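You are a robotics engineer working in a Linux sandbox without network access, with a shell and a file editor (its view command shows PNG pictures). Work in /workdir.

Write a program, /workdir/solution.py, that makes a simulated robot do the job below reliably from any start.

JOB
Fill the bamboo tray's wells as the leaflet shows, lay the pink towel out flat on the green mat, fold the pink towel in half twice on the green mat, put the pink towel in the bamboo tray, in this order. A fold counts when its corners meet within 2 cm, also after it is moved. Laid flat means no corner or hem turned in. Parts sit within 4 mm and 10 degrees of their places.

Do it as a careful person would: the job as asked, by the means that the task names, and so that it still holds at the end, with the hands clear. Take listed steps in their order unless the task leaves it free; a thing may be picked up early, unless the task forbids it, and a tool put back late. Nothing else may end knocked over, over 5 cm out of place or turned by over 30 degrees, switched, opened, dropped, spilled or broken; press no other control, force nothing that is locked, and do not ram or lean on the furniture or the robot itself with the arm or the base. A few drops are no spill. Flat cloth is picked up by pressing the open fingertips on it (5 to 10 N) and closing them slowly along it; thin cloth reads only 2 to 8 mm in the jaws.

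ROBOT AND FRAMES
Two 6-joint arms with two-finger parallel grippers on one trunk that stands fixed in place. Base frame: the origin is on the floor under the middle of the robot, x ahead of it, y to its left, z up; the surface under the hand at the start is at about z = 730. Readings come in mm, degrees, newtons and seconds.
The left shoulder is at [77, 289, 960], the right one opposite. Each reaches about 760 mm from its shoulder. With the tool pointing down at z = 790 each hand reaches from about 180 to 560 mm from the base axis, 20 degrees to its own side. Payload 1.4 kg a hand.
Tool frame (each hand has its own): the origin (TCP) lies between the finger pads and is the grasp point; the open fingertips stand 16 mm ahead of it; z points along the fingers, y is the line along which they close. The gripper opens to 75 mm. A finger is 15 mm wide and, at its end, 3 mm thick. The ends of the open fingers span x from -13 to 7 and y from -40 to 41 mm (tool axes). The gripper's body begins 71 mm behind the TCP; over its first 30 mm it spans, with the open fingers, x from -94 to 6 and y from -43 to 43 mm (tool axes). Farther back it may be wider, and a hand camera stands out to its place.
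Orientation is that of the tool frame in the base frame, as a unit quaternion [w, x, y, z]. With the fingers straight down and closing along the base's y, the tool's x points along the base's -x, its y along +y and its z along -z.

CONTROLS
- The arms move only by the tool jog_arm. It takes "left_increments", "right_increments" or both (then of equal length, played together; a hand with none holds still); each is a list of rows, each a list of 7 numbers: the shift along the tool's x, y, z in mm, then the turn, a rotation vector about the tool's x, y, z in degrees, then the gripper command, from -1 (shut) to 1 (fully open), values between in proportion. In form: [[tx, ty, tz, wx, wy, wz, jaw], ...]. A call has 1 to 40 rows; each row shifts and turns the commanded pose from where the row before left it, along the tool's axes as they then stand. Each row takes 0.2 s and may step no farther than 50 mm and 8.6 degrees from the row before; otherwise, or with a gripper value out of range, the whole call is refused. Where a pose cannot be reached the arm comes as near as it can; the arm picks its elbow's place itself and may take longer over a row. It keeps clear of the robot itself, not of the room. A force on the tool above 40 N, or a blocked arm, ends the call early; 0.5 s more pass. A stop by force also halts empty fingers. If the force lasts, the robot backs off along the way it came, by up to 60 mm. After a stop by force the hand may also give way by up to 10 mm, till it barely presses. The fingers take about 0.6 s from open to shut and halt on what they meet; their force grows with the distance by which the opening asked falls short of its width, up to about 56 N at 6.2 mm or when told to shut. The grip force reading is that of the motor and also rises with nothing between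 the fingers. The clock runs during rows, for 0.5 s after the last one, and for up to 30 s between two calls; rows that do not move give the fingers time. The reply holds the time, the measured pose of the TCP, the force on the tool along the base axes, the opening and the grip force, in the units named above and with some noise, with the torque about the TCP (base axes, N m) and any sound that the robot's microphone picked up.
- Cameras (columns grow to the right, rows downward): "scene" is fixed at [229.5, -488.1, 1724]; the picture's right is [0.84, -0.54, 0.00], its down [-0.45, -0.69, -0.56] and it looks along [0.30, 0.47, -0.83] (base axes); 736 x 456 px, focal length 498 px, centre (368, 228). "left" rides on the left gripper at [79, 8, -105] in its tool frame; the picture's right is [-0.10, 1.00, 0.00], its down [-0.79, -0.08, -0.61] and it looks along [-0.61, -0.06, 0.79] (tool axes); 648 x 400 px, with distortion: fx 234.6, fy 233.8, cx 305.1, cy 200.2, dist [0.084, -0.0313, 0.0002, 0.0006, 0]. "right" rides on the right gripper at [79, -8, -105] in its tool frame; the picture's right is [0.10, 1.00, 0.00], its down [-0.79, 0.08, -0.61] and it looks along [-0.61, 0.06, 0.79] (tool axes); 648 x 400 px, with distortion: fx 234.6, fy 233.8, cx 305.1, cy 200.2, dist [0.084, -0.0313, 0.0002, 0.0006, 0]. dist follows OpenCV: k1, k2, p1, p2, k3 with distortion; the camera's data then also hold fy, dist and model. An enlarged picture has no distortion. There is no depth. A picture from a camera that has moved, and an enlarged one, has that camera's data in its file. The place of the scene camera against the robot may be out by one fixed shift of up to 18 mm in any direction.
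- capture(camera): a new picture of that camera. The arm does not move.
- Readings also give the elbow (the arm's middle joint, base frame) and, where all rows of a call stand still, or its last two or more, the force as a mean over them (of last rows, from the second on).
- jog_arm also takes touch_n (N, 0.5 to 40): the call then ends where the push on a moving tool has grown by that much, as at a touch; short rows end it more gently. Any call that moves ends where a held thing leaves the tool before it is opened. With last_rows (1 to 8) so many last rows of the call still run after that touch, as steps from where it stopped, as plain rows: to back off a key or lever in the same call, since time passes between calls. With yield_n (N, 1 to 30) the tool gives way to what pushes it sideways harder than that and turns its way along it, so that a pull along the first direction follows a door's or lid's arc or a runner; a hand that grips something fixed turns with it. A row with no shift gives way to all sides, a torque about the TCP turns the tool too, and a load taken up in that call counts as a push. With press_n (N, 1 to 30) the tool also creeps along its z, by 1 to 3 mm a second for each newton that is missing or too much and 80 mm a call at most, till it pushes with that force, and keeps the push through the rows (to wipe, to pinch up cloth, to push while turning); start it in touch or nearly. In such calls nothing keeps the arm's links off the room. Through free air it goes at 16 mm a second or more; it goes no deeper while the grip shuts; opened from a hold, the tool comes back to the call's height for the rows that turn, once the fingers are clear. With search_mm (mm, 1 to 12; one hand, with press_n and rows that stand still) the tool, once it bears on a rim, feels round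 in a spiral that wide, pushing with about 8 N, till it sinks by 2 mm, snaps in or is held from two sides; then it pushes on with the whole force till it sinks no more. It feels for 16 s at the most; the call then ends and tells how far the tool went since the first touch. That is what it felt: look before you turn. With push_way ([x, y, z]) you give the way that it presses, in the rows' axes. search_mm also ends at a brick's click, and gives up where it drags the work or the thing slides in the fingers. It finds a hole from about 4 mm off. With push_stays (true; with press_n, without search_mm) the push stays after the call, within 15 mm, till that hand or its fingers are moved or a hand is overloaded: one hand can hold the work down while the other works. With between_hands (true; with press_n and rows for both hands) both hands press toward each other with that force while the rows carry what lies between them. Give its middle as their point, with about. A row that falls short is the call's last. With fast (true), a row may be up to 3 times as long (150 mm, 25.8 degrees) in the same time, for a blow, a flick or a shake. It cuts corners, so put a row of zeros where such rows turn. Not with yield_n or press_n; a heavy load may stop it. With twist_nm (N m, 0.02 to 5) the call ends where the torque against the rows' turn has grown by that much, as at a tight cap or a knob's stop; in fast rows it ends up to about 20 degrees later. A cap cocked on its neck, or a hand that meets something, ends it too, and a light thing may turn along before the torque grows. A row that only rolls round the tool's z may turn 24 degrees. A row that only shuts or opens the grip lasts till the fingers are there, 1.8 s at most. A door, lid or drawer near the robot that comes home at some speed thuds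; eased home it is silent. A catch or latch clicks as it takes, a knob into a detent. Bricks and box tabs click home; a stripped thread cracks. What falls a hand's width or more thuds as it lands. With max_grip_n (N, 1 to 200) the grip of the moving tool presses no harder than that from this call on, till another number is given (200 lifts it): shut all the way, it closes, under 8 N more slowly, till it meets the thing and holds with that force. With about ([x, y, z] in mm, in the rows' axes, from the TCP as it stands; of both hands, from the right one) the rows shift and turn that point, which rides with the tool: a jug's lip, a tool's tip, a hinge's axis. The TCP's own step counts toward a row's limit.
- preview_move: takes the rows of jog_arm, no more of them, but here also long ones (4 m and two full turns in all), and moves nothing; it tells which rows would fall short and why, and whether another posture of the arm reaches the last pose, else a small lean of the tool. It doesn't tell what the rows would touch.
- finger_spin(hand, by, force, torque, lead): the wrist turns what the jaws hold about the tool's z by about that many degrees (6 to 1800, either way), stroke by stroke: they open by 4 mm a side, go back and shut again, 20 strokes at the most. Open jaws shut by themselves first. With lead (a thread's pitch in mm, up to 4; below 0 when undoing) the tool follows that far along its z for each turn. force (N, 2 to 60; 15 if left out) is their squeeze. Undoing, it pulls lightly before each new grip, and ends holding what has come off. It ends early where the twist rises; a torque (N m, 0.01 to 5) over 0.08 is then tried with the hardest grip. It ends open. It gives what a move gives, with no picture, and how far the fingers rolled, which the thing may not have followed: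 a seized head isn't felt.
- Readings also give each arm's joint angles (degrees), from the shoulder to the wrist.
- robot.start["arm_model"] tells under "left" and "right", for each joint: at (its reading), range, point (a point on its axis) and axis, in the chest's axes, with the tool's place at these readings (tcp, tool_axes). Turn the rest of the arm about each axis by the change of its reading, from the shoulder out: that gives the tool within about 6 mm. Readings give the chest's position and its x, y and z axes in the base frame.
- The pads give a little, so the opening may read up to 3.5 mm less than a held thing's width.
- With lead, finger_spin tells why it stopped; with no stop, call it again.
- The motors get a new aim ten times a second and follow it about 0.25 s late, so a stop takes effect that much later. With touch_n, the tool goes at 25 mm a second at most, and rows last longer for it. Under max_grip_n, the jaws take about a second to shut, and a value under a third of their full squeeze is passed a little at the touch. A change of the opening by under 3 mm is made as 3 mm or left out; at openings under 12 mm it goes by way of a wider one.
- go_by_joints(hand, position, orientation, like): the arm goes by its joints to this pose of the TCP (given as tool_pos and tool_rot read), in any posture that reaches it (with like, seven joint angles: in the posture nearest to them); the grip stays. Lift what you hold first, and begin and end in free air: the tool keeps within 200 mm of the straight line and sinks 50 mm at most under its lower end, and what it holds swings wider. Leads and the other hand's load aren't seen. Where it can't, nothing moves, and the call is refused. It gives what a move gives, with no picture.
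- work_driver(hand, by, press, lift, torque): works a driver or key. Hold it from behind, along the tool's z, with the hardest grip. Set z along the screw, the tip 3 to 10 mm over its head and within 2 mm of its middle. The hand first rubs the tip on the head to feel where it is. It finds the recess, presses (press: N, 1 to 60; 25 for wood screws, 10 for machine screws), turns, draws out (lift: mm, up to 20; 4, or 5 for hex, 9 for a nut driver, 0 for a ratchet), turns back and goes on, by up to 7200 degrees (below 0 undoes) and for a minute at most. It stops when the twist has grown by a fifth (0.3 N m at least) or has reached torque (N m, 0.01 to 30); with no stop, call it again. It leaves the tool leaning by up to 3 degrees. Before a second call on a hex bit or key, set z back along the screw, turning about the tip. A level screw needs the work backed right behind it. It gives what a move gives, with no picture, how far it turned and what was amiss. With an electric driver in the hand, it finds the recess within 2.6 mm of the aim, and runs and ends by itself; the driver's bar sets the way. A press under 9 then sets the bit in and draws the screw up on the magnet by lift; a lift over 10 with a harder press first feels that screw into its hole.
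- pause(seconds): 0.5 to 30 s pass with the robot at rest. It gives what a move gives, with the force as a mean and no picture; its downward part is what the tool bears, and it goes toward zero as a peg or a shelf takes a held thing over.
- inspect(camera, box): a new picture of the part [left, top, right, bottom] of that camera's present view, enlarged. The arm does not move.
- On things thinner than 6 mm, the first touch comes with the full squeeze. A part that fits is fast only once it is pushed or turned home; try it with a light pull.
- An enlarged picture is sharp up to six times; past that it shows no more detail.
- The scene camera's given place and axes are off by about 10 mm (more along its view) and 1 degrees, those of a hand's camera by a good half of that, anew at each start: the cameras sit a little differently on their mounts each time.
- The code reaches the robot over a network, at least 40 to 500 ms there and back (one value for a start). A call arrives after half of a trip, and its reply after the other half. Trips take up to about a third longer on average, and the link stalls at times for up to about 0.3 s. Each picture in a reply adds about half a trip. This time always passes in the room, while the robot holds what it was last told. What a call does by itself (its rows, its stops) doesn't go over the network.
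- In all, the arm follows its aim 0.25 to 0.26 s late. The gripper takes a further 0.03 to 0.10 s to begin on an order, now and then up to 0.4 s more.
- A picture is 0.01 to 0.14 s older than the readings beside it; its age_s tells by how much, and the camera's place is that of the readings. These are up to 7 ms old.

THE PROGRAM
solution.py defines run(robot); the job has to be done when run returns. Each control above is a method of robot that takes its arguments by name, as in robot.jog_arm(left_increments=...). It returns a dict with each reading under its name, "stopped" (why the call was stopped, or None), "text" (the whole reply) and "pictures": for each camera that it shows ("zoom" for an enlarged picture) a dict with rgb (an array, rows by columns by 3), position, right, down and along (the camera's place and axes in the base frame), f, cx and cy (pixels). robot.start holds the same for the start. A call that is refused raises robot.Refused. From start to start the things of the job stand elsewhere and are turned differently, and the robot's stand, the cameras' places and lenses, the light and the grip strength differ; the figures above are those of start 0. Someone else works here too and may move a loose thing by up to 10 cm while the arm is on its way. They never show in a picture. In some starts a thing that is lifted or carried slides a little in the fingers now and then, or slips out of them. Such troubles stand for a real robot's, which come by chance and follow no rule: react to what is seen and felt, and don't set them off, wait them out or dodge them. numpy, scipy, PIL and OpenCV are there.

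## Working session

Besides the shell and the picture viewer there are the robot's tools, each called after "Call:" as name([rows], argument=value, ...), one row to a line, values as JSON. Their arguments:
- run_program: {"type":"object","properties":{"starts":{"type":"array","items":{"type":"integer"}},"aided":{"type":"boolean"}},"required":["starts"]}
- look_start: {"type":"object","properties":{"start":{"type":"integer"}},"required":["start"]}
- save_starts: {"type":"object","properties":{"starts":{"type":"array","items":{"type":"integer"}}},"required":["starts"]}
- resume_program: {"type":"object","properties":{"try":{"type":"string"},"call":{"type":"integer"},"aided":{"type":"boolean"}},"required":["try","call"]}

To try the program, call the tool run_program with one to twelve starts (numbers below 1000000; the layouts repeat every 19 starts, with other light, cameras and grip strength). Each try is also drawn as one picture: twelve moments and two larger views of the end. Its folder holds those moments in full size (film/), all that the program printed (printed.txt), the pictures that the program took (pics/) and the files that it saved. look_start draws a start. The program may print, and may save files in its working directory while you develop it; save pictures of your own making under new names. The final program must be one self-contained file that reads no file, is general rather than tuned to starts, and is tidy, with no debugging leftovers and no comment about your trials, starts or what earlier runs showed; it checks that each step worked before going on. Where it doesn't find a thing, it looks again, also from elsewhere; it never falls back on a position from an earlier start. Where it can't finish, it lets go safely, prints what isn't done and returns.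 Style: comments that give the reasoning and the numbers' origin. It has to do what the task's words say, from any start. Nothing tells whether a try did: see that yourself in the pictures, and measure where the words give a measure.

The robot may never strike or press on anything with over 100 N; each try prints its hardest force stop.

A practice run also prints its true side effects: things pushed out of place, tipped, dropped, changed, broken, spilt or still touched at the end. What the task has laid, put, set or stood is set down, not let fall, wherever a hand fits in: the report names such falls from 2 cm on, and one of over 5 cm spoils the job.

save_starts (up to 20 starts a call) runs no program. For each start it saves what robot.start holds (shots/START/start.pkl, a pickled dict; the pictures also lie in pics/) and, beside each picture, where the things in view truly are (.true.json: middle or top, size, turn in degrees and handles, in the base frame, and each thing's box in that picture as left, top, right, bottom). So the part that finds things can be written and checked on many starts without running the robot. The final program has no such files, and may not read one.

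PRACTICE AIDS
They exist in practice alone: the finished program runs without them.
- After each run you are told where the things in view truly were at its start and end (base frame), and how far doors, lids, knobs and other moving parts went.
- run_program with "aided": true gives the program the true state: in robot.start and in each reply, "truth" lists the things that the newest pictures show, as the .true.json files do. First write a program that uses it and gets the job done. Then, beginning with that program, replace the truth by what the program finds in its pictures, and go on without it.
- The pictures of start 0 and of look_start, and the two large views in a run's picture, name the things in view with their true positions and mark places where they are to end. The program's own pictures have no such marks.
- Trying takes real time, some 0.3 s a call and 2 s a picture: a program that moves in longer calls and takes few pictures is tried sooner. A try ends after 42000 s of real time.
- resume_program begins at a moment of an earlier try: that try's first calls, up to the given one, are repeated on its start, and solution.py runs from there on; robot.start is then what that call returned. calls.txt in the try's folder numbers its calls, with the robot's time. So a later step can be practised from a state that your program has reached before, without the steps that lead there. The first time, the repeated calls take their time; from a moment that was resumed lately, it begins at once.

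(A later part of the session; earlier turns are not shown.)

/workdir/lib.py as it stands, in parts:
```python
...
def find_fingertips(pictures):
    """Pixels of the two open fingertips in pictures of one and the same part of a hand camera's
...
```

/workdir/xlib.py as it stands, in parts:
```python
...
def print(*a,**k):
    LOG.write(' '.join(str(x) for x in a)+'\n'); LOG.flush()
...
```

Call:
run_program(starts=[171,172,173,174,176,177,178,180,181,183,185,188], aided=true)

```text
start 171: the program ran to its end; ended at 1400 s after 734 calls; force stops 0; side effects: none; picture: runs/111_start171/film.png
truly, at the start (base frame, mm): base coat bottle middle [485.0, -305.0, 772.0], turned -90.0 degrees; colour coat bottle middle [420.0, -255.0, 772.0], turned -90.0 degrees; gloss coat bottle middle [355.0, -205.0, 772.0], turned -90.0 degrees; nail oil bottle middle [490.0, -205.0, 772.0], turned -90.0 degrees; sanding block middle [350.0, -303.0, 772.0], turned -90.0 degrees; pink towel middle [453.0, 240.0, 753.0], its own corners [[498.0, 336.0, 733.0], [398.0, 247.0, 733.0], [351.0, 171.0, 733.0], [616.0, 284.0, 733.0]], 30% lying open; green mat top [560.0, 65.0, 730.0], turned 90.0 degrees; bamboo tray top [423.0, -255.0, 735.0], turned -90.0 degrees; swatch stick middle [524.0, -468.0, 748.0], turned 89.0 degrees; swatch stick middle [558.0, -468.0, 748.0], turned 90.0 degrees; bamboo tray middle [450.0, -255.0, 743.0], turned -90.0 degrees; swatch stick middle [591.0, -468.0, 748.0], turned 91.0 degrees; stick rest middle [610.0, -470.0, 737.0], turned -90.0 degrees
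truly, at the end (base frame, mm): base coat bottle middle [586.0, -177.0, 775.0], turned -86.0 degrees; colour coat bottle middle [587.0, -216.0, 775.0], turned -90.0 degrees; gloss coat bottle middle [587.0, -257.0, 775.0], turned -90.0 degrees; nail oil bottle middle [586.0, -297.0, 775.0], turned -90.0 degrees; sanding block middle [587.0, -334.0, 775.0], turned -90.0 degrees; pink towel middle [374.0, 247.0, 742.0], its own corners [[309.0, 351.0, 738.0], [317.0, 355.0, 749.0], [316.0, 340.0, 751.0], [316.0, 347.0, 733.0]], 26% lying open; green mat top [560.0, 65.0, 730.0], turned 90.0 degrees; bamboo tray top [424.0, -255.0, 735.0], turned -90.0 degrees
DONE at move 7 gate 4.5 true 22.1
EXC SystemError('enough')

start 172: the program ran to its end; ended at 1469 s after 696 calls; force stops 0; side effects: none; picture: runs/111_start172/film.png
truly, at the start (base frame, mm): base coat bottle middle [385.0, -205.0, 772.0], turned -90.0 degrees; colour coat bottle middle [320.0, -155.0, 772.0], turned -90.0 degrees; gloss coat bottle middle [255.0, -105.0, 772.0], turned -90.0 degrees; nail oil bottle middle [390.0, -105.0, 772.0], turned -90.0 degrees; sanding block middle [250.0, -203.0, 772.0], turned -90.0 degrees; pink towel middle [406.0, 389.0, 754.0], its own corners [[463.0, 478.0, 733.0], [352.0, 400.0, 733.0], [303.0, 321.0, 733.0], [552.0, 417.0, 733.0]], 27% lying open; green mat top [460.0, 165.0, 730.0], turned 90.0 degrees; bamboo tray top [324.0, -155.0, 735.0], turned -90.0 degrees; bamboo tray middle [350.0, -155.0, 743.0], turned -90.0 degrees; swatch stick middle [424.0, -368.0, 748.0], turned 89.0 degrees; swatch stick middle [458.0, -368.0, 748.0], turned 90.0 degrees; swatch stick middle [492.0, -368.0, 748.0], turned 91.0 degrees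; leaflet middle [697.0, 117.0, 863.0], turned -89.0 degrees; swatch stick middle [529.0, -368.0, 748.0], turned 89.0 degrees; stick rest middle [510.0, -370.0, 737.0], turned -90.0 degrees; swatch stick middle [563.0, -368.0, 748.0], turned 90.0 degrees
truly, at the end (base frame, mm): base coat bottle middle [486.0, -78.0, 775.0], turned -93.0 degrees; colour coat bottle middle [486.0, -118.0, 775.0], turned -95.0 degrees; gloss coat bottle middle [486.0, -158.0, 775.0], turned -92.0 degrees; nail oil bottle middle [486.0, -198.0, 775.0], turned -90.0 degrees; sanding block middle [486.0, -236.0, 775.0], turned -90.0 degrees; pink towel middle [411.0, 140.0, 743.0], its own corners [[405.0, 21.0, 738.0], [398.0, 19.0, 754.0], [461.0, 121.0, 757.0], [401.0, 23.0, 733.0]], 27% lying open; green mat top [460.0, 165.0, 730.0], turned 90.0 degrees; bamboo tray top [324.0, -155.0, 735.0], turned -90.0 degrees; swatch stick middle [424.0, -368.0, 748.0], turned 89.0 degrees; swatch stick middle [458.0, -368.0, 748.0], turned 90.0 degrees; swatch stick middle [492.0, -368.0, 748.0], turned 91.0 degrees; stick rest middle [510.0, -370.0, 737.0], turned -90.0 degrees; swatch stick middle [529.0, -368.0, 748.0], turned 89.0 degrees; bamboo tray middle [350.0, -155.0, 743.0], turned -90.0 degrees; fan stand middle [475.0, -585.0, 762.0], turned -90.0 degrees; swatch stick middle [563.0, -368.0, 748.0], turned 90.0 degrees
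DONE at move 8 gate 9.1 true 16.0
Not done: the towel is not folded and in the tray (the towel does not come to lie as it should).

start 173: the program ran to its end; ended at 1471 s after 677 calls; force stops 0; side effects: none; picture: runs/111_start173/film.png
truly, at the start (base frame, mm): base coat bottle middle [435.0, -405.0, 772.0], turned -90.0 degrees; colour coat bottle middle [370.0, -355.0, 772.0], turned -90.0 degrees; gloss coat bottle middle [305.0, -305.0, 772.0], turned -90.0 degrees; nail oil bottle middle [440.0, -305.0, 772.0], turned -90.0 degrees; sanding block middle [300.0, -403.0, 772.0], turned -90.0 degrees; pink towel middle [510.0, 143.0, 754.0], its own corners [[581.0, 228.0, 733.0], [466.0, 157.0, 733.0], [403.0, 98.0, 735.0], [661.0, 161.0, 738.0]], 28% lying open; green mat top [510.0, -35.0, 730.0], turned 90.0 degrees; bamboo tray top [373.0, -355.0, 735.0], turned -90.0 degrees; bamboo tray middle [400.0, -355.0, 743.0], turned -90.0 degrees; swatch stick middle [474.0, -568.0, 748.0], turned 89.0 degrees
truly, at the end (base frame, mm): base coat bottle middle [537.0, -277.0, 775.0], turned -90.0 degrees; colour coat bottle middle [537.0, -318.0, 775.0], turned -90.0 degrees; gloss coat bottle middle [536.0, -357.0, 775.0], turned -90.0 degrees; nail oil bottle middle [537.0, -398.0, 775.0], turned -90.0 degrees; sanding block middle [536.0, -435.0, 775.0], turned -90.0 degrees; pink towel middle [332.0, 153.0, 736.0], its own corners [[280.0, 362.0, 733.0], [284.0, -54.0, 733.0], [273.0, -52.0, 736.0], [272.0, 361.0, 740.0]], 51% lying open; green mat top [510.0, -35.0, 730.0], turned 90.0 degrees; bamboo tray top [373.0, -355.0, 735.0], turned -90.0 degrees; bamboo tray middle [400.0, -355.0, 743.0], turned -90.0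 degrees; swatch stick middle [474.0, -568.0, 748.0], turned 89.0 degrees; swatch stick middle [508.0, -568.0, 748.0], turned 90.0 degrees; swatch stick middle [541.0, -568.0, 748.0], turned 91.0 degrees; stick rest middle [560.0, -570.0, 737.0], turned -90.0 degrees; swatch stick middle [579.0, -568.0, 748.0], turned 89.0 degrees
DONE at move 8 gate 8.5 true 11.7
Not done: the towel is not folded and in the tray (the towel does not come to lie as it should).

start 174: the program ran to its end; ended at 1211 s after 630 calls; force stops 0; side effects: none; picture: runs/111_start174/film.png
truly, at the start (base frame, mm): base coat bottle middle [485.0, -405.0, 772.0], turned -90.0 degrees; colour coat bottle middle [420.0, -355.0, 772.0], turned -90.0 degrees; gloss coat bottle middle [355.0, -305.0, 772.0], turned -90.0 degrees; nail oil bottle middle [490.0, -305.0, 772.0], turned -90.0 degrees; sanding block middle [350.0, -403.0, 772.0], turned -90.0 degrees; pink towel middle [564.0, 188.0, 754.0], its own corners [[634.0, 271.0, 733.0], [517.0, 205.0, 734.0], [454.0, 159.0, 733.0], [714.0, 190.0, 733.0]], 27% lying open; green mat top [560.0, -35.0, 730.0], turned 90.0 degrees; bamboo tray top [423.0, -355.0, 735.0], turned -90.0 degrees; swatch stick middle [524.0, -568.0, 748.0], turned 89.0 degrees; bamboo tray middle [450.0, -355.0, 743.0], turned -90.0 degrees; swatch stick middle [558.0, -568.0, 748.0], turned 90.0 degrees; swatch stick middle [591.0, -568.0, 748.0], turned 91.0 degrees
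truly, at the end (base frame, mm): base coat bottle middle [587.0, -277.0, 775.0], turned -92.0 degrees; colour coat bottle middle [585.0, -317.0, 775.0], turned -90.0 degrees; gloss coat bottle middle [587.0, -357.0, 775.0], turned -90.0 degrees; nail oil bottle middle [587.0, -397.0, 775.0], turned -90.0 degrees; sanding block middle [587.0, -435.0, 775.0], turned -90.0 degrees; pink towel middle [432.0, 138.0, 742.0], its own corners [[422.0, 27.0, 754.0], [419.0, 28.0, 733.0], [426.0, 22.0, 738.0], [418.0, 15.0, 748.0]], 27% lying open; green mat top [560.0, -35.0, 730.0], turned 90.0 degrees; bamboo tray top [424.0, -355.0, 735.0], turned -90.0 degrees; bamboo tray middle [450.0, -355.0, 743.0], turned -90.0 degrees; swatch stick middle [524.0, -568.0, 748.0], turned 89.0 degrees; swatch stick middle [558.0, -568.0, 748.0], turned 90.0 degrees; swatch stick middle [591.0, -568.0, 748.0], turned 91.0 degrees
Not done: the towel is not folded and in the tray (the towel does not come to lie as it should).

start 176: the program ran to its end; ended at 955 s after 515 calls; force stops 0; side effects: none; picture: runs/111_start176/film.png
truly, at the start (base frame, mm): base coat bottle middle [461.0, -335.0, 772.0], turned -175.0 degrees; colour coat bottle middle [506.0, -266.0, 772.0], turned -175.0 degrees; gloss coat bottle middle [550.0, -197.0, 772.0], turned -175.0 degrees; nail oil bottle middle [561.0, -332.0, 772.0], turned -175.0 degrees; sanding block middle [452.0, -200.0, 772.0], turned -175.0 degrees; pink towel middle [548.0, 156.0, 753.0], its own corners [[587.0, 258.0, 733.0], [492.0, 160.0, 733.0], [445.0, 90.0, 733.0], [692.0, 205.0, 734.0]], 28% lying open; green mat top [560.0, -35.0, 730.0], turned 90.0 degrees; bamboo tray top [506.0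, -270.0, 735.0], turned -175.0 degrees; swatch stick middle [524.0, -568.0, 748.0], turned 89.0 degrees; bamboo tray middle [508.0, -296.0, 743.0], turned -175.0 degrees; swatch stick middle [558.0, -568.0, 748.0], turned 90.0 degrees; swatch stick middle [591.0, -568.0, 748.0], turned 91.0 degrees; stick rest middle [610.0, -570.0, 737.0], turned -90.0 degrees
truly, at the end (base frame, mm): base coat bottle middle [596.0, -425.0, 775.0], turned -176.0 degrees; colour coat bottle middle [558.0, -429.0, 775.0], turned -175.0 degrees; gloss coat bottle middle [516.0, -431.0, 775.0], turned -176.0 degrees; nail oil bottle middle [477.0, -434.0, 775.0], turned -177.0 degrees; sanding block middle [439.0, -437.0, 775.0], turned -175.0 degrees; pink towel middle [524.0, -284.0, 747.0], its own corners [[596.0, -381.0, 750.0], [597.0, -378.0, 745.0], [593.0, -374.0, 738.0], [592.0, -370.0, 758.0]], 26% lying open; green mat top [560.0, -35.0, 730.0], turned 90.0 degrees; bamboo tray top [506.0, -270.0, 735.0], turned -175.0 degrees; bamboo tray middle [508.0, -296.0, 743.0], turned -175.0 degrees; swatch stick middle [524.0, -568.0, 748.0], turned 89.0 degrees; swatch stick middle [558.0, -568.0, 748.0], turned 90.0 degrees; swatch stick middle [591.0, -568.0, 748.0], turned 91.0 degrees
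DONE at move 8 gate 10.5 true 10.4
DONE at move 14 gate 12.5 true 11.7
The job is done.

start 177: the program ran to its end; ended at 1282 s after 672 calls; force stops 0; side effects: none; picture: runs/111_start177/film.png
truly, at the start (base frame, mm): base coat bottle middle [535.0, -405.0, 772.0], turned -90.0 degrees; colour coat bottle middle [470.0, -355.0, 772.0], turned -90.0 degrees; gloss coat bottle middle [405.0, -305.0, 772.0], turned -90.0 degrees; nail oil bottle middle [540.0, -305.0, 772.0], turned -90.0 degrees; sanding block middle [400.0, -403.0, 772.0], turned -90.0 degrees; pink towel middle [584.0, 148.0, 753.0], its own corners [[656.0, 228.0, 733.0], [540.0, 166.0, 733.0], [472.0, 119.0, 733.0], [735.0, 155.0, 733.0]], 28% lying open; green mat top [610.0, -35.0, 730.0], turned 90.0 degrees; bamboo tray top [473.0, -355.0, 735.0], turned -90.0 degrees; bamboo tray middle [500.0, -355.0, 743.0], turned -90.0 degrees; swatch stick middle [574.0, -568.0, 748.0], turned 89.0 degrees
truly, at the end (base frame, mm): base coat bottle middle [636.0, -279.0, 775.0], turned -91.0 degrees; colour coat bottle middle [636.0, -318.0, 775.0], turned -90.0 degrees; gloss coat bottle middle [637.0, -358.0, 775.0], turned -90.0 degrees; nail oil bottle middle [638.0, -397.0, 775.0], turned -90.0 degrees; sanding block middle [636.0, -435.0, 775.0], turned -90.0 degrees; pink towel middle [473.0, 152.0, 733.0], its own corners [[329.0, 342.0, 733.0], [331.0, -46.0, 733.0], [605.0, -56.0, 733.0], [601.0, 361.0, 735.0]], 97% lying open; green mat top [610.0, -35.0, 730.0], turned 90.0 degrees; bamboo tray top [474.0, -356.0, 735.0], turned -90.0 degrees; bamboo tray middle [501.0, -356.0, 743.0], turned -90.0 degrees; swatch stick middle [574.0, -568.0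, 748.0], turned 89.0 degrees
DONE at move 8 gate 14.2 true 18.4
Not done: the towel is not folded and in the tray (the towel does not come to lie as it should).

start 178: the program ran to its end; ended at 1291 s after 684 calls; force stops 0; side effects: none; picture: runs/111_start178/film.png
truly, at the start (base frame, mm): base coat bottle middle [501.0, -246.0, 772.0], turned -76.0 degrees; colour coat bottle middle [426.0, -213.0, 772.0], turned -76.0 degrees; gloss coat bottle middle [351.0, -181.0, 772.0], turned -76.0 degrees; nail oil bottle middle [481.0, -148.0, 772.0], turned -76.0 degrees; sanding block middle [370.0, -277.0, 772.0], turned -76.0 degrees; pink towel middle [501.0, 299.0, 754.0], its own corners [[580.0, 365.0, 733.0], [453.0, 321.0, 733.0], [381.0, 274.0, 733.0], [647.0, 277.0, 737.0]], 26% lying open; green mat top [560.0, 65.0, 730.0], turned 90.0 degrees; bamboo tray top [429.0, -213.0, 735.0], turned -76.0 degrees; bamboo tray middle [455.0, -206.0, 743.0], turned -76.0 degrees; swatch stick middle [524.0, -468.0, 748.0], turned 89.0 degrees; swatch stick middle [558.0, -468.0, 748.0], turned 90.0 degrees; swatch stick middle [591.0, -468.0, 748.0], turned 91.0 degrees; swatch stick middle [629.0, -468.0, 748.0], turned 89.0 degrees
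truly, at the end (base frame, mm): base coat bottle middle [568.0, -97.0, 775.0], turned -75.0 degrees; colour coat bottle middle [577.0, -136.0, 775.0], turned -76.0 degrees; gloss coat bottle middle [586.0, -174.0, 775.0], turned -76.0 degrees; nail oil bottle middle [598.0, -213.0, 775.0], turned -76.0 degrees; sanding block middle [606.0, -251.0, 775.0], turned -76.0 degrees; pink towel middle [374.0, 179.0, 736.0], its own corners [[311.0, -24.0, 737.0], [317.0, 389.0, 741.0], [324.0, 386.0, 734.0], [319.0, -28.0, 733.0]], 51% lying open; green mat top [560.0, 65.0, 730.0], turned 90.0 degrees; bamboo tray top [429.0, -213.0, 735.0], turned -76.0 degrees; swatch stick middle [524.0, -468.0, 748.0], turned 89.0 degrees; swatch stick middle [558.0, -468.0, 748.0], turned 90.0 degrees; bamboo tray middle [455.0, -206.0, 743.0], turned -76.0 degrees; swatch stick middle [591.0, -468.0, 748.0], turned 91.0 degrees; stick rest middle [610.0, -470.0, 737.0], turned -90.0 degrees; swatch stick middle [629.0, -468.0, 748.0], turned 89.0 degrees
Not done: the towel is not folded and in the tray (the towel does not come to lie as it should).

start 180: the program ran to its end; ended at 789 s after 446 calls; force stops 0; side effects: none; picture: runs/111_start180/film.png
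truly, at the start (base frame, mm): base coat bottle middle [435.0, -355.0, 772.0], turned -90.0 degrees; colour coat bottle middle [370.0, -305.0, 772.0], turned -90.0 degrees; gloss coat bottle middle [305.0, -255.0, 772.0], turned -90.0 degrees; nail oil bottle middle [440.0, -255.0, 772.0], turned -90.0 degrees; sanding block middle [300.0, -353.0, 772.0], turned -90.0 degrees; pink towel middle [430.0, 200.0, 755.0], its own corners [[479.0, 296.0, 733.0], [383.0, 202.0, 733.0], [327.0, 128.0, 733.0], [563.0, 257.0, 733.0]], 27% lying open; green mat top [510.0, 15.0, 730.0], turned 90.0 degrees; bamboo tray top [373.0, -305.0, 735.0], turned -90.0 degrees; bamboo tray middle [400.0, -305.0, 743.0], turned -90.0 degrees; leaflet middle [716.0, -114.0, 863.0], turned -92.0 degrees; swatch stick middle [474.0, -518.0, 748.0], turned 89.0 degrees; swatch stick middle [508.0, -518.0, 748.0], turned 90.0 degrees; swatch stick middle [541.0, -518.0, 748.0], turned 91.0 degrees; swatch stick middle [579.0, -518.0, 748.0], turned 89.0 degrees
truly, at the end (base frame, mm): base coat bottle middle [537.0, -228.0, 775.0], turned -90.0 degrees; colour coat bottle middle [537.0, -268.0, 775.0], turned -90.0 degrees; gloss coat bottle middle [537.0, -307.0, 775.0], turned -90.0 degrees; nail oil bottle middle [537.0, -347.0, 775.0], turned -90.0 degrees; sanding block middle [535.0, -385.0, 775.0], turned -90.0 degrees; pink towel middle [386.0, -303.0, 748.0], its own corners [[478.0, -238.0, 756.0], [478.0, -240.0, 738.0], [489.0, -237.0, 741.0], [485.0, -235.0, 748.0]], 26% lying open; green mat top [510.0, 15.0, 730.0], turned 90.0 degrees; bamboo tray top [374.0, -305.0, 735.0], turned -90.0 degrees; bamboo tray middle [400.0, -305.0, 743.0], turned -90.0 degrees; swatch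 stick middle [474.0, -518.0, 748.0], turned 89.0 degrees; swatch stick middle [508.0, -518.0, 748.0], turned 90.0 degrees; swatch stick middle [541.0, -518.0, 748.0], turned 91.0 degrees; stick rest middle [560.0, -520.0, 737.0], turned -90.0 degrees; swatch stick middle [579.0, -518.0, 748.0], turned 89.0 degrees; swatch stick middle [613.0, -518.0, 748.0], turned 90.0 degrees
DONE at move 12 gate 11.8 true 11.4
The job is done.

start 181: the program ran to its end; ended at 28 s after 29 calls; force stops 0; side effects: none; picture: runs/111_start181/film.png
truly, at the start (base frame, mm): base coat bottle middle [385.0, -305.0, 772.0], turned -90.0 degrees; colour coat bottle middle [320.0, -255.0, 772.0], turned -90.0 degrees; gloss coat bottle middle [255.0, -205.0, 772.0], turned -90.0 degrees; nail oil bottle middle [390.0, -205.0, 772.0], turned -90.0 degrees; sanding block middle [250.0, -303.0, 772.0], turned -90.0 degrees; pink towel middle [464.0, 267.0, 753.0], its own corners [[515.0, 359.0, 733.0], [412.0, 275.0, 733.0], [356.0, 193.0, 733.0], [628.0, 304.0, 733.0]], 31% lying open; green mat top [460.0, 65.0, 730.0], turned 90.0 degrees; bamboo tray top [323.0, -255.0, 735.0], turned -90.0 degrees; swatch stick middle [424.0, -468.0, 748.0], turned 89.0 degrees; swatch stick middle [458.0, -468.0, 748.0], turned 90.0 degrees; swatch stick middle [491.0, -468.0, 748.0], turned 91.0 degrees; bamboo tray middle [350.0, -255.0, 743.0], turned -90.0 degrees; stick rest middle [510.0, -470.0, 737.0], turned -90.0 degrees; swatch stick middle [529.0, -468.0, 748.0], turned 89.0 degrees; swatch stick middle [563.0, -468.0, 748.0], turned 90.0 degrees; fan stand middle [475.0, -685.0, 762.0], turned -90.0 degrees
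truly, at the end (base frame, mm): base coat bottle middle [385.0, -305.0, 772.0], turned -90.0 degrees; colour coat bottle middle [320.0, -255.0, 772.0], turned -90.0 degrees; gloss coat bottle middle [255.0, -205.0, 772.0], turned -90.0 degrees; nail oil bottle middle [390.0, -205.0, 772.0], turned -90.0 degrees; sanding block middle [250.0, -303.0, 772.0], turned -90.0 degrees; pink towel middle [464.0, 267.0, 753.0], its own corners [[515.0, 359.0, 733.0], [412.0, 275.0, 733.0], [356.0, 193.0, 733.0], [628.0, 304.0, 733.0]], 31% lying open; green mat top [460.0, 65.0, 730.0], turned 90.0 degrees; bamboo tray top [323.0, -255.0, 735.0], turned -90.0 degrees; swatch stick middle [424.0, -468.0, 748.0], turned 89.0 degrees; bamboo tray middle [350.0, -255.0, 743.0], turned -90.0 degrees; swatch stick middle [458.0, -468.0, 748.0], turned 90.0 degrees; swatch stick middle [491.0, -468.0, 748.0], turned 91.0 degrees; stick rest middle [510.0, -470.0, 737.0], turned -90.0 degrees; swatch stick middle [529.0, -468.0, 748.0], turned 89.0 degrees; swatch stick middle [563.0, -468.0, 748.0], turned 90.0 degrees; swatch stick middle [596.0, -468.0, 748.0], turned 91.0 degrees
Not done: the wells are not all filled, and the towel is not folded and in the tray (the fingertips, the mat or the tray could not be made out).

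start 183: the program ran to its end; ended at 963 s after 485 calls; force stops 0; side effects: none; picture: runs/111_start183/film.png
truly, at the start (base frame, mm): base coat bottle middle [448.0, -383.0, 772.0], turned -88.0 degrees; colour coat bottle middle [381.0, -336.0, 772.0], turned -88.0 degrees; gloss coat bottle middle [314.0, -289.0, 772.0], turned -88.0 degrees; nail oil bottle middle [449.0, -283.0, 772.0], turned -88.0 degrees; sanding block middle [313.0, -387.0, 772.0], turned -88.0 degrees; pink towel middle [432.0, 149.0, 752.0], its own corners [[501.0, 236.0, 733.0], [386.0, 165.0, 733.0], [324.0, 108.0, 734.0], [585.0, 154.0, 733.0]], 28% lying open; green mat top [510.0, -35.0, 730.0], turned 90.0 degrees; bamboo tray top [385.0, -336.0, 735.0], turned -88.0 degrees; bamboo tray middle [411.0, -335.0, 743.0], turned -88.0 degrees; swatch stick middle [474.0, -568.0, 748.0], turned 89.0 degrees; swatch stick middle [508.0, -568.0, 748.0], turned 90.0 degrees; swatch stick middle [541.0, -568.0, 748.0], turned 91.0 degrees; swatch stick middle [579.0, -568.0, 748.0], turned 89.0 degrees; stick rest middle [560.0, -570.0, 737.0], turned -90.0 degrees; swatch stick middle [613.0, -568.0, 748.0], turned 90.0 degrees
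truly, at the end (base frame, mm): base coat bottle middle [545.0, -252.0, 775.0], turned -88.0 degrees; colour coat bottle middle [545.0, -292.0, 775.0], turned -88.0 degrees; gloss coat bottle middle [548.0, -332.0, 775.0], turned -88.0 degrees; nail oil bottle middle [550.0, -372.0, 775.0], turned -88.0 degrees; sanding block middle [551.0, -410.0, 775.0], turned -88.0 degrees; pink towel middle [392.0, -334.0, 748.0], its own corners [[479.0, -268.0, 756.0], [488.0, -277.0, 738.0], [495.0, -267.0, 744.0], [495.0, -261.0, 751.0]], 26% lying open; green mat top [510.0, -35.0, 730.0], turned 90.0 degrees; bamboo tray top [385.0, -336.0, 735.0], turned -88.0 degrees; bamboo tray middle [411.0, -335.0, 743.0], turned -88.0 degrees; swatch stick middle [474.0, -568.0, 748.0], turned 89.0 degrees; swatch stick middle [508.0, -568.0, 748.0], turned 90.0 degrees; swatch stick middle [541.0, -568.0, 748.0], turned 91.0 degrees; stick rest middle [560.0, -570.0, 737.0], turned -90.0 degrees; swatch stick middle [579.0, -568.0, 748.0], turned 89.0 degrees
DONE at move 13 gate 18.2 true 17.5
The job is done.

start 185: the program ran to its end; ended at 967 s after 508 calls; force stops 0; side effects: none; picture: runs/111_start185/film.png
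truly, at the start (base frame, mm): base coat bottle middle [435.0, -205.0, 772.0], turned -90.0 degrees; colour coat bottle middle [370.0, -155.0, 772.0], turned -90.0 degrees; gloss coat bottle middle [305.0, -105.0, 772.0], turned -90.0 degrees; nail oil bottle middle [440.0, -105.0, 772.0], turned -90.0 degrees; sanding block middle [300.0, -203.0, 772.0], turned -90.0 degrees; pink towel middle [470.0, 363.0, 754.0], its own corners [[526.0, 454.0, 733.0], [417.0, 374.0, 733.0], [367.0, 295.0, 733.0], [621.0, 391.0, 733.0]], 28% lying open; green mat top [510.0, 165.0, 730.0], turned 90.0 degrees; bamboo tray top [374.0, -155.0, 735.0], turned -90.0 degrees; swatch stick middle [474.0, -368.0, 748.0], turned 89.0 degrees; swatch stick middle [508.0, -368.0, 748.0], turned 90.0 degrees; swatch stick middle [542.0, -368.0, 748.0], turned 91.0 degrees; stick rest middle [560.0, -370.0, 737.0], turned -90.0 degrees; swatch stick middle [579.0, -368.0, 748.0], turned 89.0 degrees; fan stand middle [525.0, -585.0, 762.0], turned -90.0 degrees; bamboo tray middle [400.0, -155.0, 743.0], turned -90.0 degrees; swatch stick middle [613.0, -368.0, 748.0], turned 90.0 degrees
truly, at the end (base frame, mm): base coat bottle middle [536.0, -77.0, 775.0], turned -87.0 degrees; colour coat bottle middle [537.0, -117.0, 775.0], turned -90.0 degrees; gloss coat bottle middle [536.0, -157.0, 775.0], turned -90.0 degrees; nail oil bottle middle [535.0, -198.0, 775.0], turned -90.0 degrees; sanding block middle [536.0, -235.0, 775.0], turned -90.0 degrees; pink towel middle [382.0, -158.0, 749.0], its own corners [[477.0, -81.0, 740.0], [484.0, -88.0, 739.0], [442.0, -99.0, 738.0], [474.0, -87.0, 754.0]], 25% lying open; green mat top [510.0, 165.0, 730.0], turned 90.0 degrees; bamboo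 tray top [374.0, -155.0, 735.0], turned -90.0 degrees; swatch stick middle [474.0, -368.0, 748.0], turned 89.0 degrees; swatch stick middle [508.0, -368.0, 748.0], turned 90.0 degrees; swatch stick middle [542.0, -368.0, 748.0], turned 91.0 degrees; bamboo tray middle [400.0, -155.0, 743.0], turned -90.0 degrees; stick rest middle [560.0, -370.0, 737.0], turned -90.0 degrees; swatch stick middle [579.0, -368.0, 748.0], turned 89.0 degrees; fan stand middle [525.0, -585.0, 762.0], turned -90.0 degrees; swatch stick middle [613.0, -368.0, 748.0], turned 90.0 degrees
DONE at move 13 gate 9.7 true 43.4
The job is done.

start 188: the program ran to its end; ended at 1293 s after 676 calls; force stops 0; side effects: none; picture: runs/111_start188/film.png
truly, at the start (base frame, mm): base coat bottle middle [485.0, -355.0, 772.0], turned -90.0 degrees; colour coat bottle middle [420.0, -305.0, 772.0], turned -90.0 degrees; gloss coat bottle middle [355.0, -255.0, 772.0], turned -90.0 degrees; nail oil bottle middle [490.0, -255.0, 772.0], turned -90.0 degrees; sanding block middle [350.0, -353.0, 772.0], turned -90.0 degrees; pink towel middle [507.0, 227.0, 752.0], its own corners [[587.0, 304.0, 733.0], [468.0, 242.0, 732.0], [396.0, 168.0, 733.0], [655.0, 241.0, 733.0]], 28% lying open; green mat top [560.0, 15.0, 730.0], turned 90.0 degrees; bamboo tray top [423.0, -305.0, 735.0], turned -90.0 degrees; swatch stick middle [524.0, -518.0, 748.0], turned 89.0 degrees; bamboo tray middle [450.0, -305.0, 743.0], turned -90.0 degrees; swatch stick middle [558.0, -518.0, 748.0], turned 90.0 degrees; swatch stick middle [591.0, -518.0, 748.0], turned 91.0 degrees; stick rest middle [610.0, -520.0, 737.0], turned -90.0 degrees; swatch stick middle [629.0, -518.0,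 748.0], turned 89.0 degrees
truly, at the end (base frame, mm): base coat bottle middle [587.0, -228.0, 775.0], turned -90.0 degrees; colour coat bottle middle [585.0, -268.0, 775.0], turned -90.0 degrees; gloss coat bottle middle [586.0, -307.0, 775.0], turned -90.0 degrees; nail oil bottle middle [586.0, -347.0, 775.0], turned -90.0 degrees; sanding block middle [587.0, -384.0, 775.0], turned -90.0 degrees; pink towel middle [370.0, 139.0, 736.0], its own corners [[306.0, -64.0, 735.0], [315.0, 349.0, 741.0], [322.0, 348.0, 733.0], [315.0, -70.0, 733.0]], 51% lying open; green mat top [560.0, 15.0, 730.0], turned 90.0 degrees; bamboo tray top [424.0, -305.0, 735.0], turned -90.0 degrees; bamboo tray middle [450.0, -305.0, 743.0], turned -90.0 degrees; swatch stick middle [524.0, -518.0, 748.0], turned 89.0 degrees; swatch stick middle [558.0, -518.0, 748.0], turned 90.0 degrees; swatch stick middle [591.0, -518.0, 748.0], turned 91.0 degrees
Not done: the towel is not folded and in the tray (the towel does not come to lie as it should).
```

```bash
cd /workdir; python3 qs.py 111 | cut -c1-900; grep -v "  jog" runs/111_start181/log.txt | cut -c1-220 | head -50
```

```text
1_171 36 T 59 O 114* |F 1,-7 11,-3 s9.6 s1.3 d15 |U 1,-7 3,-8 -6,-10 m12 g9.3 |B 1,-7 2,-8 -11,-11 m15 lean-3 |T 8,-5 21,-7 16,-5 m22 g4.5 [DONE] ||undo2.9 47 H 44 O 57 I 55 I(100,100) 73 O 95 I 100 O 102 O 118* |F 5,-8 -7,6 s8.5 s1.7 d8 |U 4,-7 8,1 -7,0 m15
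1_172 31 T 55 O 112 O 113* |F 3,-6 5,-5 s7.3 s1.2 d16 |U 3,-6 8,3 -7,1 m15 g15.3 |B 2,-6 8,0 -11,-1 m19 lean-18 |T 10,-6 16,1 2,2 m16 g9.1 [DONE] fetch 42 H 47 H 49 49 H 42 O 87 85 I 112 O 114* |F 2,-5 7,-5 s8.1 s0.7 d17 |U 0,-4 6,3 -110,6 m116 g10.1
1_173 35 T 60 O 109 O 115* |F 5,-5 6,-6 s8.4 s1.2 d21 |U 4,-5 13,-2 1,-3 m13 g13.7 |B 3,-5 11,-3 -4,-5 m16 lean-18 |T 11,4 11,4 4,5 m12 g8.5 [DONE] fetch 36 O 66 O(100,100) 71 O(27,100) 71 H 28 T 39 rim rim 39 H 39 H 49 O 71 I 114* |F
1_174 32 T 70 O 116* |F 8,-6 9,-8 s11.6 s0.8 BACK4.2 d10 |U 6,-5 8,-7 -5,-13 m14 g14.4 |B 6,-5 8,-10 -7,-15 m17 lean-3 |T 9,-5 13,-12 -1,-14 m18 g40.7 fetch 34 T 32 H 53 54 54 H 43 I 59 O 86 I 114* |F 3,-7 1,-10 s0.2 s1.5 d20 |U 0,-9 11,-6 1,1 m13 g14.3
1_176 33 T 57 O 114 O 114* |F 5,-4 5,-5 s6.9 s1.5 d18 |U 2,-4 8,3 -3,1 m11 g13.1 |B 3,-4 8,1 -4,-3 m12 lean-18 |T 10,-2 7,-4 0,-6 m10 g10.5 [DONE] ||undo3.7 49 O 109* |F 3,-6 0,-2 s1.3 s2.1 d12 |U 1,-3 3,-6 -8,-2 m12 g12.6 |B 0,-4 2,-7 -11,-5 m13 lean-18 |T 4,-4 7,-2 -4,1 m12 g12.5 [DONE]
1_177 33 T 59 O(75,27) 111 I 113* |F 1,-16 7,-9 s10.5 s0.6 d14 |U 0,-16 10,-9 -5,-3 m16 g17.2 |B 1,-16 10,-12 -8,-5 m19 lean-3 |T 1,-18 13,-13 -1,-8 m18 g14.2 [DONE] ||undo3.5 54 H 44 I 90 I(27,100) 89 H 88 H 65 H 52 I 75 I(27,100) 77 I(100,100) 90 O 96 I
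1_178 30 T 64 Oslip 42 H 58 O 65 O(100,100) 60 H 34 O 84 H 37 O 73 O(27,100) 72 H 63 H 58 H 47 H 42 O 63 H 39 H 40 I 113* |F
1_180 30 T 58 O 115* |F 5,-7 8,-4 s8.6 s0.7 d8 |U 4,-7 4,-3 -24,-3 m28 ||undo3.8 48 I 113* |F 7,-5 3,-10 s8.8 s1.1 d19 |U 2,-9 -1,-8 -11,-7 m13 g14.2 |B 2,-9 -1,-8 -14,-8 m16 lean-18 |T 11,-3 7,-5 0,-2 m11 g11.8 [DONE]
1_181
1_183 33 T 61 O 114 O 115* |F 3,-6 4,0 s1.7 s1.2 d16 |U 3,-5 22,2 4,2 m22 g19.4 ||undo3.7 55 I 112 O 115* |F 2,-2 -2,-8 s2.0 s0.5 d15 |U -2,-8 5,-9 -4,-6 m10 g10.6 |B -1,-8 3,-11 -14,-9 m17 lean-3 |T 7,-10 7,-16 -9,-9 m17 g18.2 [DONE]
1_185 32 T 61 O 117* |F 6,-4 7,-8 s10.4 s1.6 d10 |U 5,-4 -186,-10 -34,10 m191 ||undo4.4 70 72 O 91 I 115* |F 5,-7 3,-6 s8.5 s1.8 d17 |U 4,-5 3,-6 -6,-1 m11 g12.3 |B 3,-6 1,-8 -11,-4 m14 lean-3 |T 41,-13 34,-20 31,-14 m43 g9.7 [DONE]
1_188 33 T 67 O 115 I 112* |F -3,-9 3,-4 s1.1 s1.0 d17 |U -3,-8 -97,-5 -75,-9 m97 g33.0 ||undo3.1 47 I 95 O 114* |F 2,-7 -3,-7 s1.4 s3.6 d14 |U 0,-7 5,-7 -5,-1 m12 g12.4 |B 0,-7 4,-7 -14,-5 m18 lean-18 |T 7,-4 12,-4 -7,0 m19 g20.1 fetch 57 O 63 I 65 H 59 I 75 I 113* |F
#28 24s Traceback (most recent call last):
  File "solution.py", line 2752, in run
    pictures = survey(rig)
  File "solution.py", line 1030, in survey
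    raise Trouble("the fingertips, the mat or the tray could not be made out")
<run_path>.Trouble: the fingertips, the mat or the tray could not be made out

#29 28s real time 27.8
```

```bash
cd /workdir && grep -n "def survey" -A62 p*.py | cut -d- -f3- | cut -c1-140
```

```text
p3_move.py:318:def survey(rig):
    """Calibrates both hands and finds the mat, the tray and the leaflet. Gives the pictures."""
    calibration = rig.calibration
    pictures, tip_views, uncalibrated = [], {hand: [] for hand in HANDS}, set(HANDS)
    for number, view in enumerate(SURVEY_VIEWS + SPARE_VIEWS, 1):
        rig.travel({hand: mirrored(hand, *view) for hand in HANDS},
                   {hand: FULL_OPENING for hand in HANDS}, rest=2)
        for hand in HANDS:
            pictures.append(rig.snap(hand))
            if hand in uncalibrated:
                tip_views[hand].append(rig.snap(hand, TIPS_BOX))
        if number < len(SURVEY_VIEWS):
            continue
        for hand in sorted(uncalibrated):
            tips = find_fingertips(tip_views[hand])
            if tips is not None and calibration.fit_fingertips(tip_views[hand][-1], tips):
                uncalibrated.remove(hand)
        for picture in pictures:
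            calibration.pose(picture)
            if picture.hand not in uncalibrated:
                picture.rgb[picture.hand_mask(FULL_OPENING)] = 0
        if not uncalibrated and fit_mat(rig, pictures) and fit_tray(rig, pictures):
            rig.leaflet = find_leaflet(pictures)
            for picture in pictures: keep("survey", picture)  # DEV
            return pictures
    raise Trouble("the fingertips, the mat or the tray could not be made out")


def other(hand):
    return HANDS[hand == "left"]


def near_other(hand, point):
    """Whether a hand over this point would come too near the other one at its rest."""
    return length((point - rest_pose(other(hand))[0])[:2]) < 230


def look_over(rig, points, earlier=(), backs=(30, 110, 190, 270), heights=(380, 310)):
    """Takes an empty hand to where its camera sees the most of the points, as steeply as it can
    and from another side than the earlier pictures did, and gives the picture. The camera may stand
    at these distances back from the points' middle and at these heights over the mat."""
    middle, options = points.mean(0), []
    for hand in HANDS:
        radial = bearing(middle - ARM_BASE[hand])
        mount, mount_axes = rig.calibration.camera_in_tool(hand)
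        for swing, back, height in itertools.product((0, -35, 35, -70, 70), backs, heights):
            eye = at_height(middle, MAT_Z + height) - back * toward(radial + swing)
            # The picture is clear of the fingers from the tool's axis to 38 degrees ahead of it.
            axes = attitude(radial + swing, math.degrees(math.atan2(back, height)) - 19)
            pose = eye - axes @ mount, axes
            if rig.room(hand, *pose) < 3 or near_other(hand, pose[0]):
                continue
            local = (points - eye) @ axes @ mount_axes
            across, down = local[:, 0] / local[:, 2], local[:, 1] / local[:, 2]
            seen = ((abs(across) < 1.1) & (down > -0.76) & ~behind_beam(points, eye)
                    & (down < np.where(abs(across) < 0.15, 0.3, -0.15)))
            fresh = min([length(eye - picture.place) for picture in earlier] + [220]) / 220
            options.append((seen.mean() + 0.6 * fresh - back / 1000 - abs(swing) / 700
                            - length(pose[0] - rig.pose(hand)[0]) / 4000, hand, pose))
    if not options:
        raise Trouble("no camera can be brought over the place to be looked at")
    _, hand, pose = max(options, key=lambda option: option[0])
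    rig.travel({hand: pose, other(hand): rest_pose(other(hand))}, {hand: FULL_OPENING}, rest=2)
```

```bash
cd /workdir; ls runs/111_start181/pics | head -40 | tr '\n' ' '; sed -n '/^SURVEY_VIEWS/,/^def survey/p' p3_move.py; grep -n "def find_fingertips" -A62 p2_see.py | cut -d- -f2-
```

```text
000_left.json 000_left.png 000_right.json 000_right.png 000_scene.json 000_scene.png 002_left.json 002_left.png 003_zoom.json 003_zoom.png 004_right.json 004_right.png 005_zoom.json 005_zoom.png 008_left.json 008_left.png 009_zoom.json 009_zoom.png 010_right.json 010_right.png 011_zoom.json 011_zoom.png 013_left.json 013_left.png 015_zoom.json 015_zoom.png 016_right.json 016_right.png 017_zoom.json 017_zoom.png 019_left.json 019_left.png 020_zoom.json 020_zoom.png 021_right.json 021_right.png 022_zoom.json 022_zoom.png 025_left.json 025_left.png SURVEY_VIEWS = (((260, 210, 1000), 0, 8, 0), ((330, 330, 990), -50, 10, 12),
                ((300, 170, 960), 35, 5, -12), ((370, 260, 930), -10, 12, 0))
SPARE_VIEWS = (((300, 480, 1000), -20, 12, 0), ((380, 180, 1020), 60, 15, 0))


def mirrored(hand, place, heading, pitch, roll):
    s = SIDE[hand]
    return vec(*place) * (1, s, 1), attitude(s * heading, pitch, s * roll)


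def rest_pose(hand):
    """Above the near edge of the table on the hand's own side, out of the other's way."""
    return mirrored(hand, (250, 400, 980), 10, 5, 0)


def fit_best(calibration, part, spread, guesses, pictures, outline):
    """Fits the pictures from each guess of the mat's or the tray's pose. Gives, best first, how
    many points of that outline fitted and the calibration that goes with it."""
    before, fits = (calibration.state, calibration.cov), []
    for guess in guesses:
        calibration.state, calibration.cov = before[0].copy(), before[1].copy()
        calibration.forget(part, spread, guess)
        fitted = calibration.observe(*pictures)
        fits.append((fitted[outline], calibration.state, calibration.cov))
    calibration.state, calibration.cov = before
    note("fits", guesses, [int(fit[0]) for fit in fits])  # DEV
    return sorted(fits, key=lambda fit: -fit[0])


def adopt(calibration, fit, pictures):
    calibration.state, calibration.cov = fit[1:]
    for picture in pictures:
        calibration.observe(picture)


def fit_mat(rig, pictures):
    """Finds the mat and fits it to the pictures. Uncalibrated views disagree by centimetres, so
    besides the best placement the best one square to the robot is tried, for either hand's views."""
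    guesses = [find_mat(pictures, range(-20, 21, 2)), find_mat(pictures, [0])]
    guesses += [find_mat([p for p in pictures if p.hand == hand], [0]) for hand in HANDS]
    guesses = [guess for k, guess in enumerate(guesses)
               if all(length((guess - other) * (1, 1, 6)) > 30 for other in guesses[:k])]
    best = fit_best(rig.calibration, Calibration.MAT, (25, 25, 3), guesses, pictures, 0)[0]
    found = best[0] > 35 * len(pictures)  # a true fit has 60 points a picture or more
    if found:
        adopt(rig.calibration, best, pictures)
    return found


def fit_tray(rig, pictures):
    """Finds the tray anew and fits it to the pictures. The end with the wells is the one at which
    clearly more of their rims fit."""
    pose = find_tray(pictures)
    if pose is None:
        return False
    best, other = fit_best(rig.calibration, Calibration.TRAY, (15, 15, 4),
                           [pose, pose - 180 * Z], pictures, 2)
    found = best[0] > 30 + 1.5 * other[0]
    if found:
        adopt(rig.calibration, best, pictures)
    return found


def refit_tray(rig, pictures):
    """Fits a tray that has been shifted. Its wells may be filled by now, so the end that has them
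    is taken to point about as it did."""
    pose = find_tray(pictures)
    if pose is not None:
        pose[2] = rig.calibration.tray[2] + wrap(pose[2] - rig.calibration.tray[2], 180)
        best, = fit_best(rig.calibration, Calibration.TRAY, (15, 15, 4), [pose], pictures, 1)
        if best[0] > 30 * len(pictures):
            adopt(rig.calibration, best, pictures)


def survey(rig):
309:def find_fingertips(pictures):
    """Pixels of the two open fingertips in pictures of one and the same part of a hand camera's
    view. The fingers stay put while the room moves, so only they are dark in all of them. Too low
    a threshold loses a lit finger and too high a one adds shadows to it; a true tip stays where it
    is over many thresholds."""
    light = cv2.GaussianBlur(np.max([p.rgb.max(-1) for p in pictures], 0), (0, 0), 1.0)
    middle, tips = light.shape[1] // 2, []
    for first, half in ((0, light[:, :middle]), (middle, light[:, middle:])):
        found = [(0, 0)]
        for level in np.geomspace(15, 200, 60):
            labels, _ = ndimage.label(half < level)
            if labels[-3].any():
                rows, cols = np.nonzero(labels == np.bincount(labels[-3][labels[-3] > 0]).argmax())
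                found.append((first + cols[rows < rows.min() + 4].mean(), rows.min() - 0.5))
        found = np.array(found)
        agree = (length(found[:, None] - found) < 2.5) & (found[:, 1] > 5)
        if agree.sum(1).max() < 4:
            return None
        tips.append(found[agree[agree.sum(1).argmax()]].mean(0))
    return np.array(tips)


# ---------------------------------------------------------------------------------------------
# Calibration. The readings are degrees off and the cameras sit up to 2 cm off their places, so
# one Kalman filter follows these errors together with the mat and the tray. Every picture adds
# the edges it shows.
# ---------------------------------------------------------------------------------------------

class Calibration:
    # Per hand: joint offsets, the camera's shift and turn on its mount, and the joints' play at
    # the latest picture. The spreads are those that fitting many views of the mat gives.
    SPREAD = vec(1, 1, 1, 1.2, 2, 3, 7, 7, 12, 0.6, 0.6, 0.6, 0.1, 0.12, 0.15, 0.25, 0.25, 0.25)
    FIRST = {"left": 0, "right": 18}
    MAT, TRAY = slice(36, 39), slice(39, 42)
    # The corner of an open fingertip that shows uppermost in the hand's camera, in tool axes.
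    TIPS = np.array([(7.0, -39.0, 15.0), (7.0, 39.0, 15.0)])

    def __init__(self, start):
        self.state = np.zeros(42)
        self.state[self.TRAY] = (-5000, 0, 0)  # out of all pictures until it is found
        self.cov = np.diag(np.r_[self.SPREAD, self.SPREAD, np.ones(6)] ** 2)
        self.empty_wells = set(range(len(WELL_U)))  # a filled well's rim is hidden
        self.mount = {}
        for hand in HANDS:
            camera = Picture(start["pictures"][hand])
            axes = from_quaternion(start[hand + "_tool_rot"])
            self.mount[hand] = ((camera.place - start[hand + "_tool_pos"]) @ axes,
                                axes.T @ camera.axes)

    @property
    def mat(self):
        return self.state[self.MAT]

    @property
    def tray(self):
        return self.state[self.TRAY]

    def offsets(self, hand, state=None):
        mine = (self.state if state is None else state)[self.FIRST[hand]:]
        return mine[:6] + mine[12:18]

    def camera_in_tool(self, hand, state=None):
        mine = (self.state if state is None else state)[self.FIRST[hand]:]
```

```bash
cd /workdir && grep -n "def fit_fingertips" -A26 p2_see.py | cut -d- -f2-; grep -n "TIPS_BOX =" p*.py; python3 - <<'E'
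import glob,cv2,numpy as np,json
from lib import *
F=sorted(glob.glob('runs/111_start181/pics/*_zoom.png')); ims=[cv2.imread(f) for f in F]; print(len(F),ims[0].shape)
class P: pass
rows=[]
for h in(0,1):
    S=ims[h::2]; mx=np.max(S,0)
    for n in(4,5,6):
        ps=[]
        for im in S[:n]: p=P(); p.rgb=im[...,::-1].astype(np.float32); ps.append(p)
        print(h,n,find_fingertips(ps))
    rows.append(np.hstack([cv2.resize(x,None,fx=.75,fy=.75) for x in(S[0],mx)]))
cv2.imwrite('v/a.png',np.vstack(rows))
E
```

```text
417:    def fit_fingertips(self, picture, tips):
        """Places the camera on its mount so that the fingertips show where they were seen."""
        def misfit(_):
            return (picture.project(picture.tool[0] + self.TIPS @ picture.tool[1].T) - tips).ravel()

        state, prior = self.state.copy(), np.linalg.inv(self.cov)
        noise = 0.4 * picture.focal[0] / 140  # 0.4 mm at the fingertips' distance
        for _ in range(4):
            value, slopes = self._slopes(picture, state, misfit)
            cov = np.linalg.inv(prior + slopes.T @ slopes / noise**2)
            state -= cov @ (slopes.T @ value / noise**2 + prior @ (state - self.state))
        change = state - self.state
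        if change @ prior @ change > 20:  # chance gives that once in 2000 times
            return False
        self.state, self.cov = state, cov
        return True

    def _edges(self, picture, state, widest):
        """The outline points found in the picture within `widest` pixels of where the state puts
        them: which outline each is on, how far off it is, how far it was sought, and its slopes."""
        self.pose(picture, state)
        outlines = [mat_outline(), tray_outline(from_base(state[self.TRAY], picture.place)),
                    wells_outline(self.empty_wells)]
        kinds = np.repeat(range(3), [len(o) for o in outlines])

        def rows(s):
            return np.vstack([placed(o, s[part]) for o, part
p3_move.py:241:TIPS_BOX = (195, 110, 415, 246)  # holds both open fingertips wherever the camera sits on its mount
10 (398, 648, 3)
0 4 [[107.87786106 206.44871795]
 [572.0975909   63.5       ]]
0 5 [[107.89493289 206.35365854]
 [572.0975909   63.5       ]]
0 6 [[107.89493289 206.35365854]
 [572.0975909   63.5       ]]
1 4 [[155.61926071 154.46875   ]
 [529.34380828 191.06      ]]
1 5 [[158.30384936 158.05      ]
 [529.88975929 190.59090909]]
1 6 [[158.30384936 158.05      ]
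 [529.88975929 190.59090909]]
```

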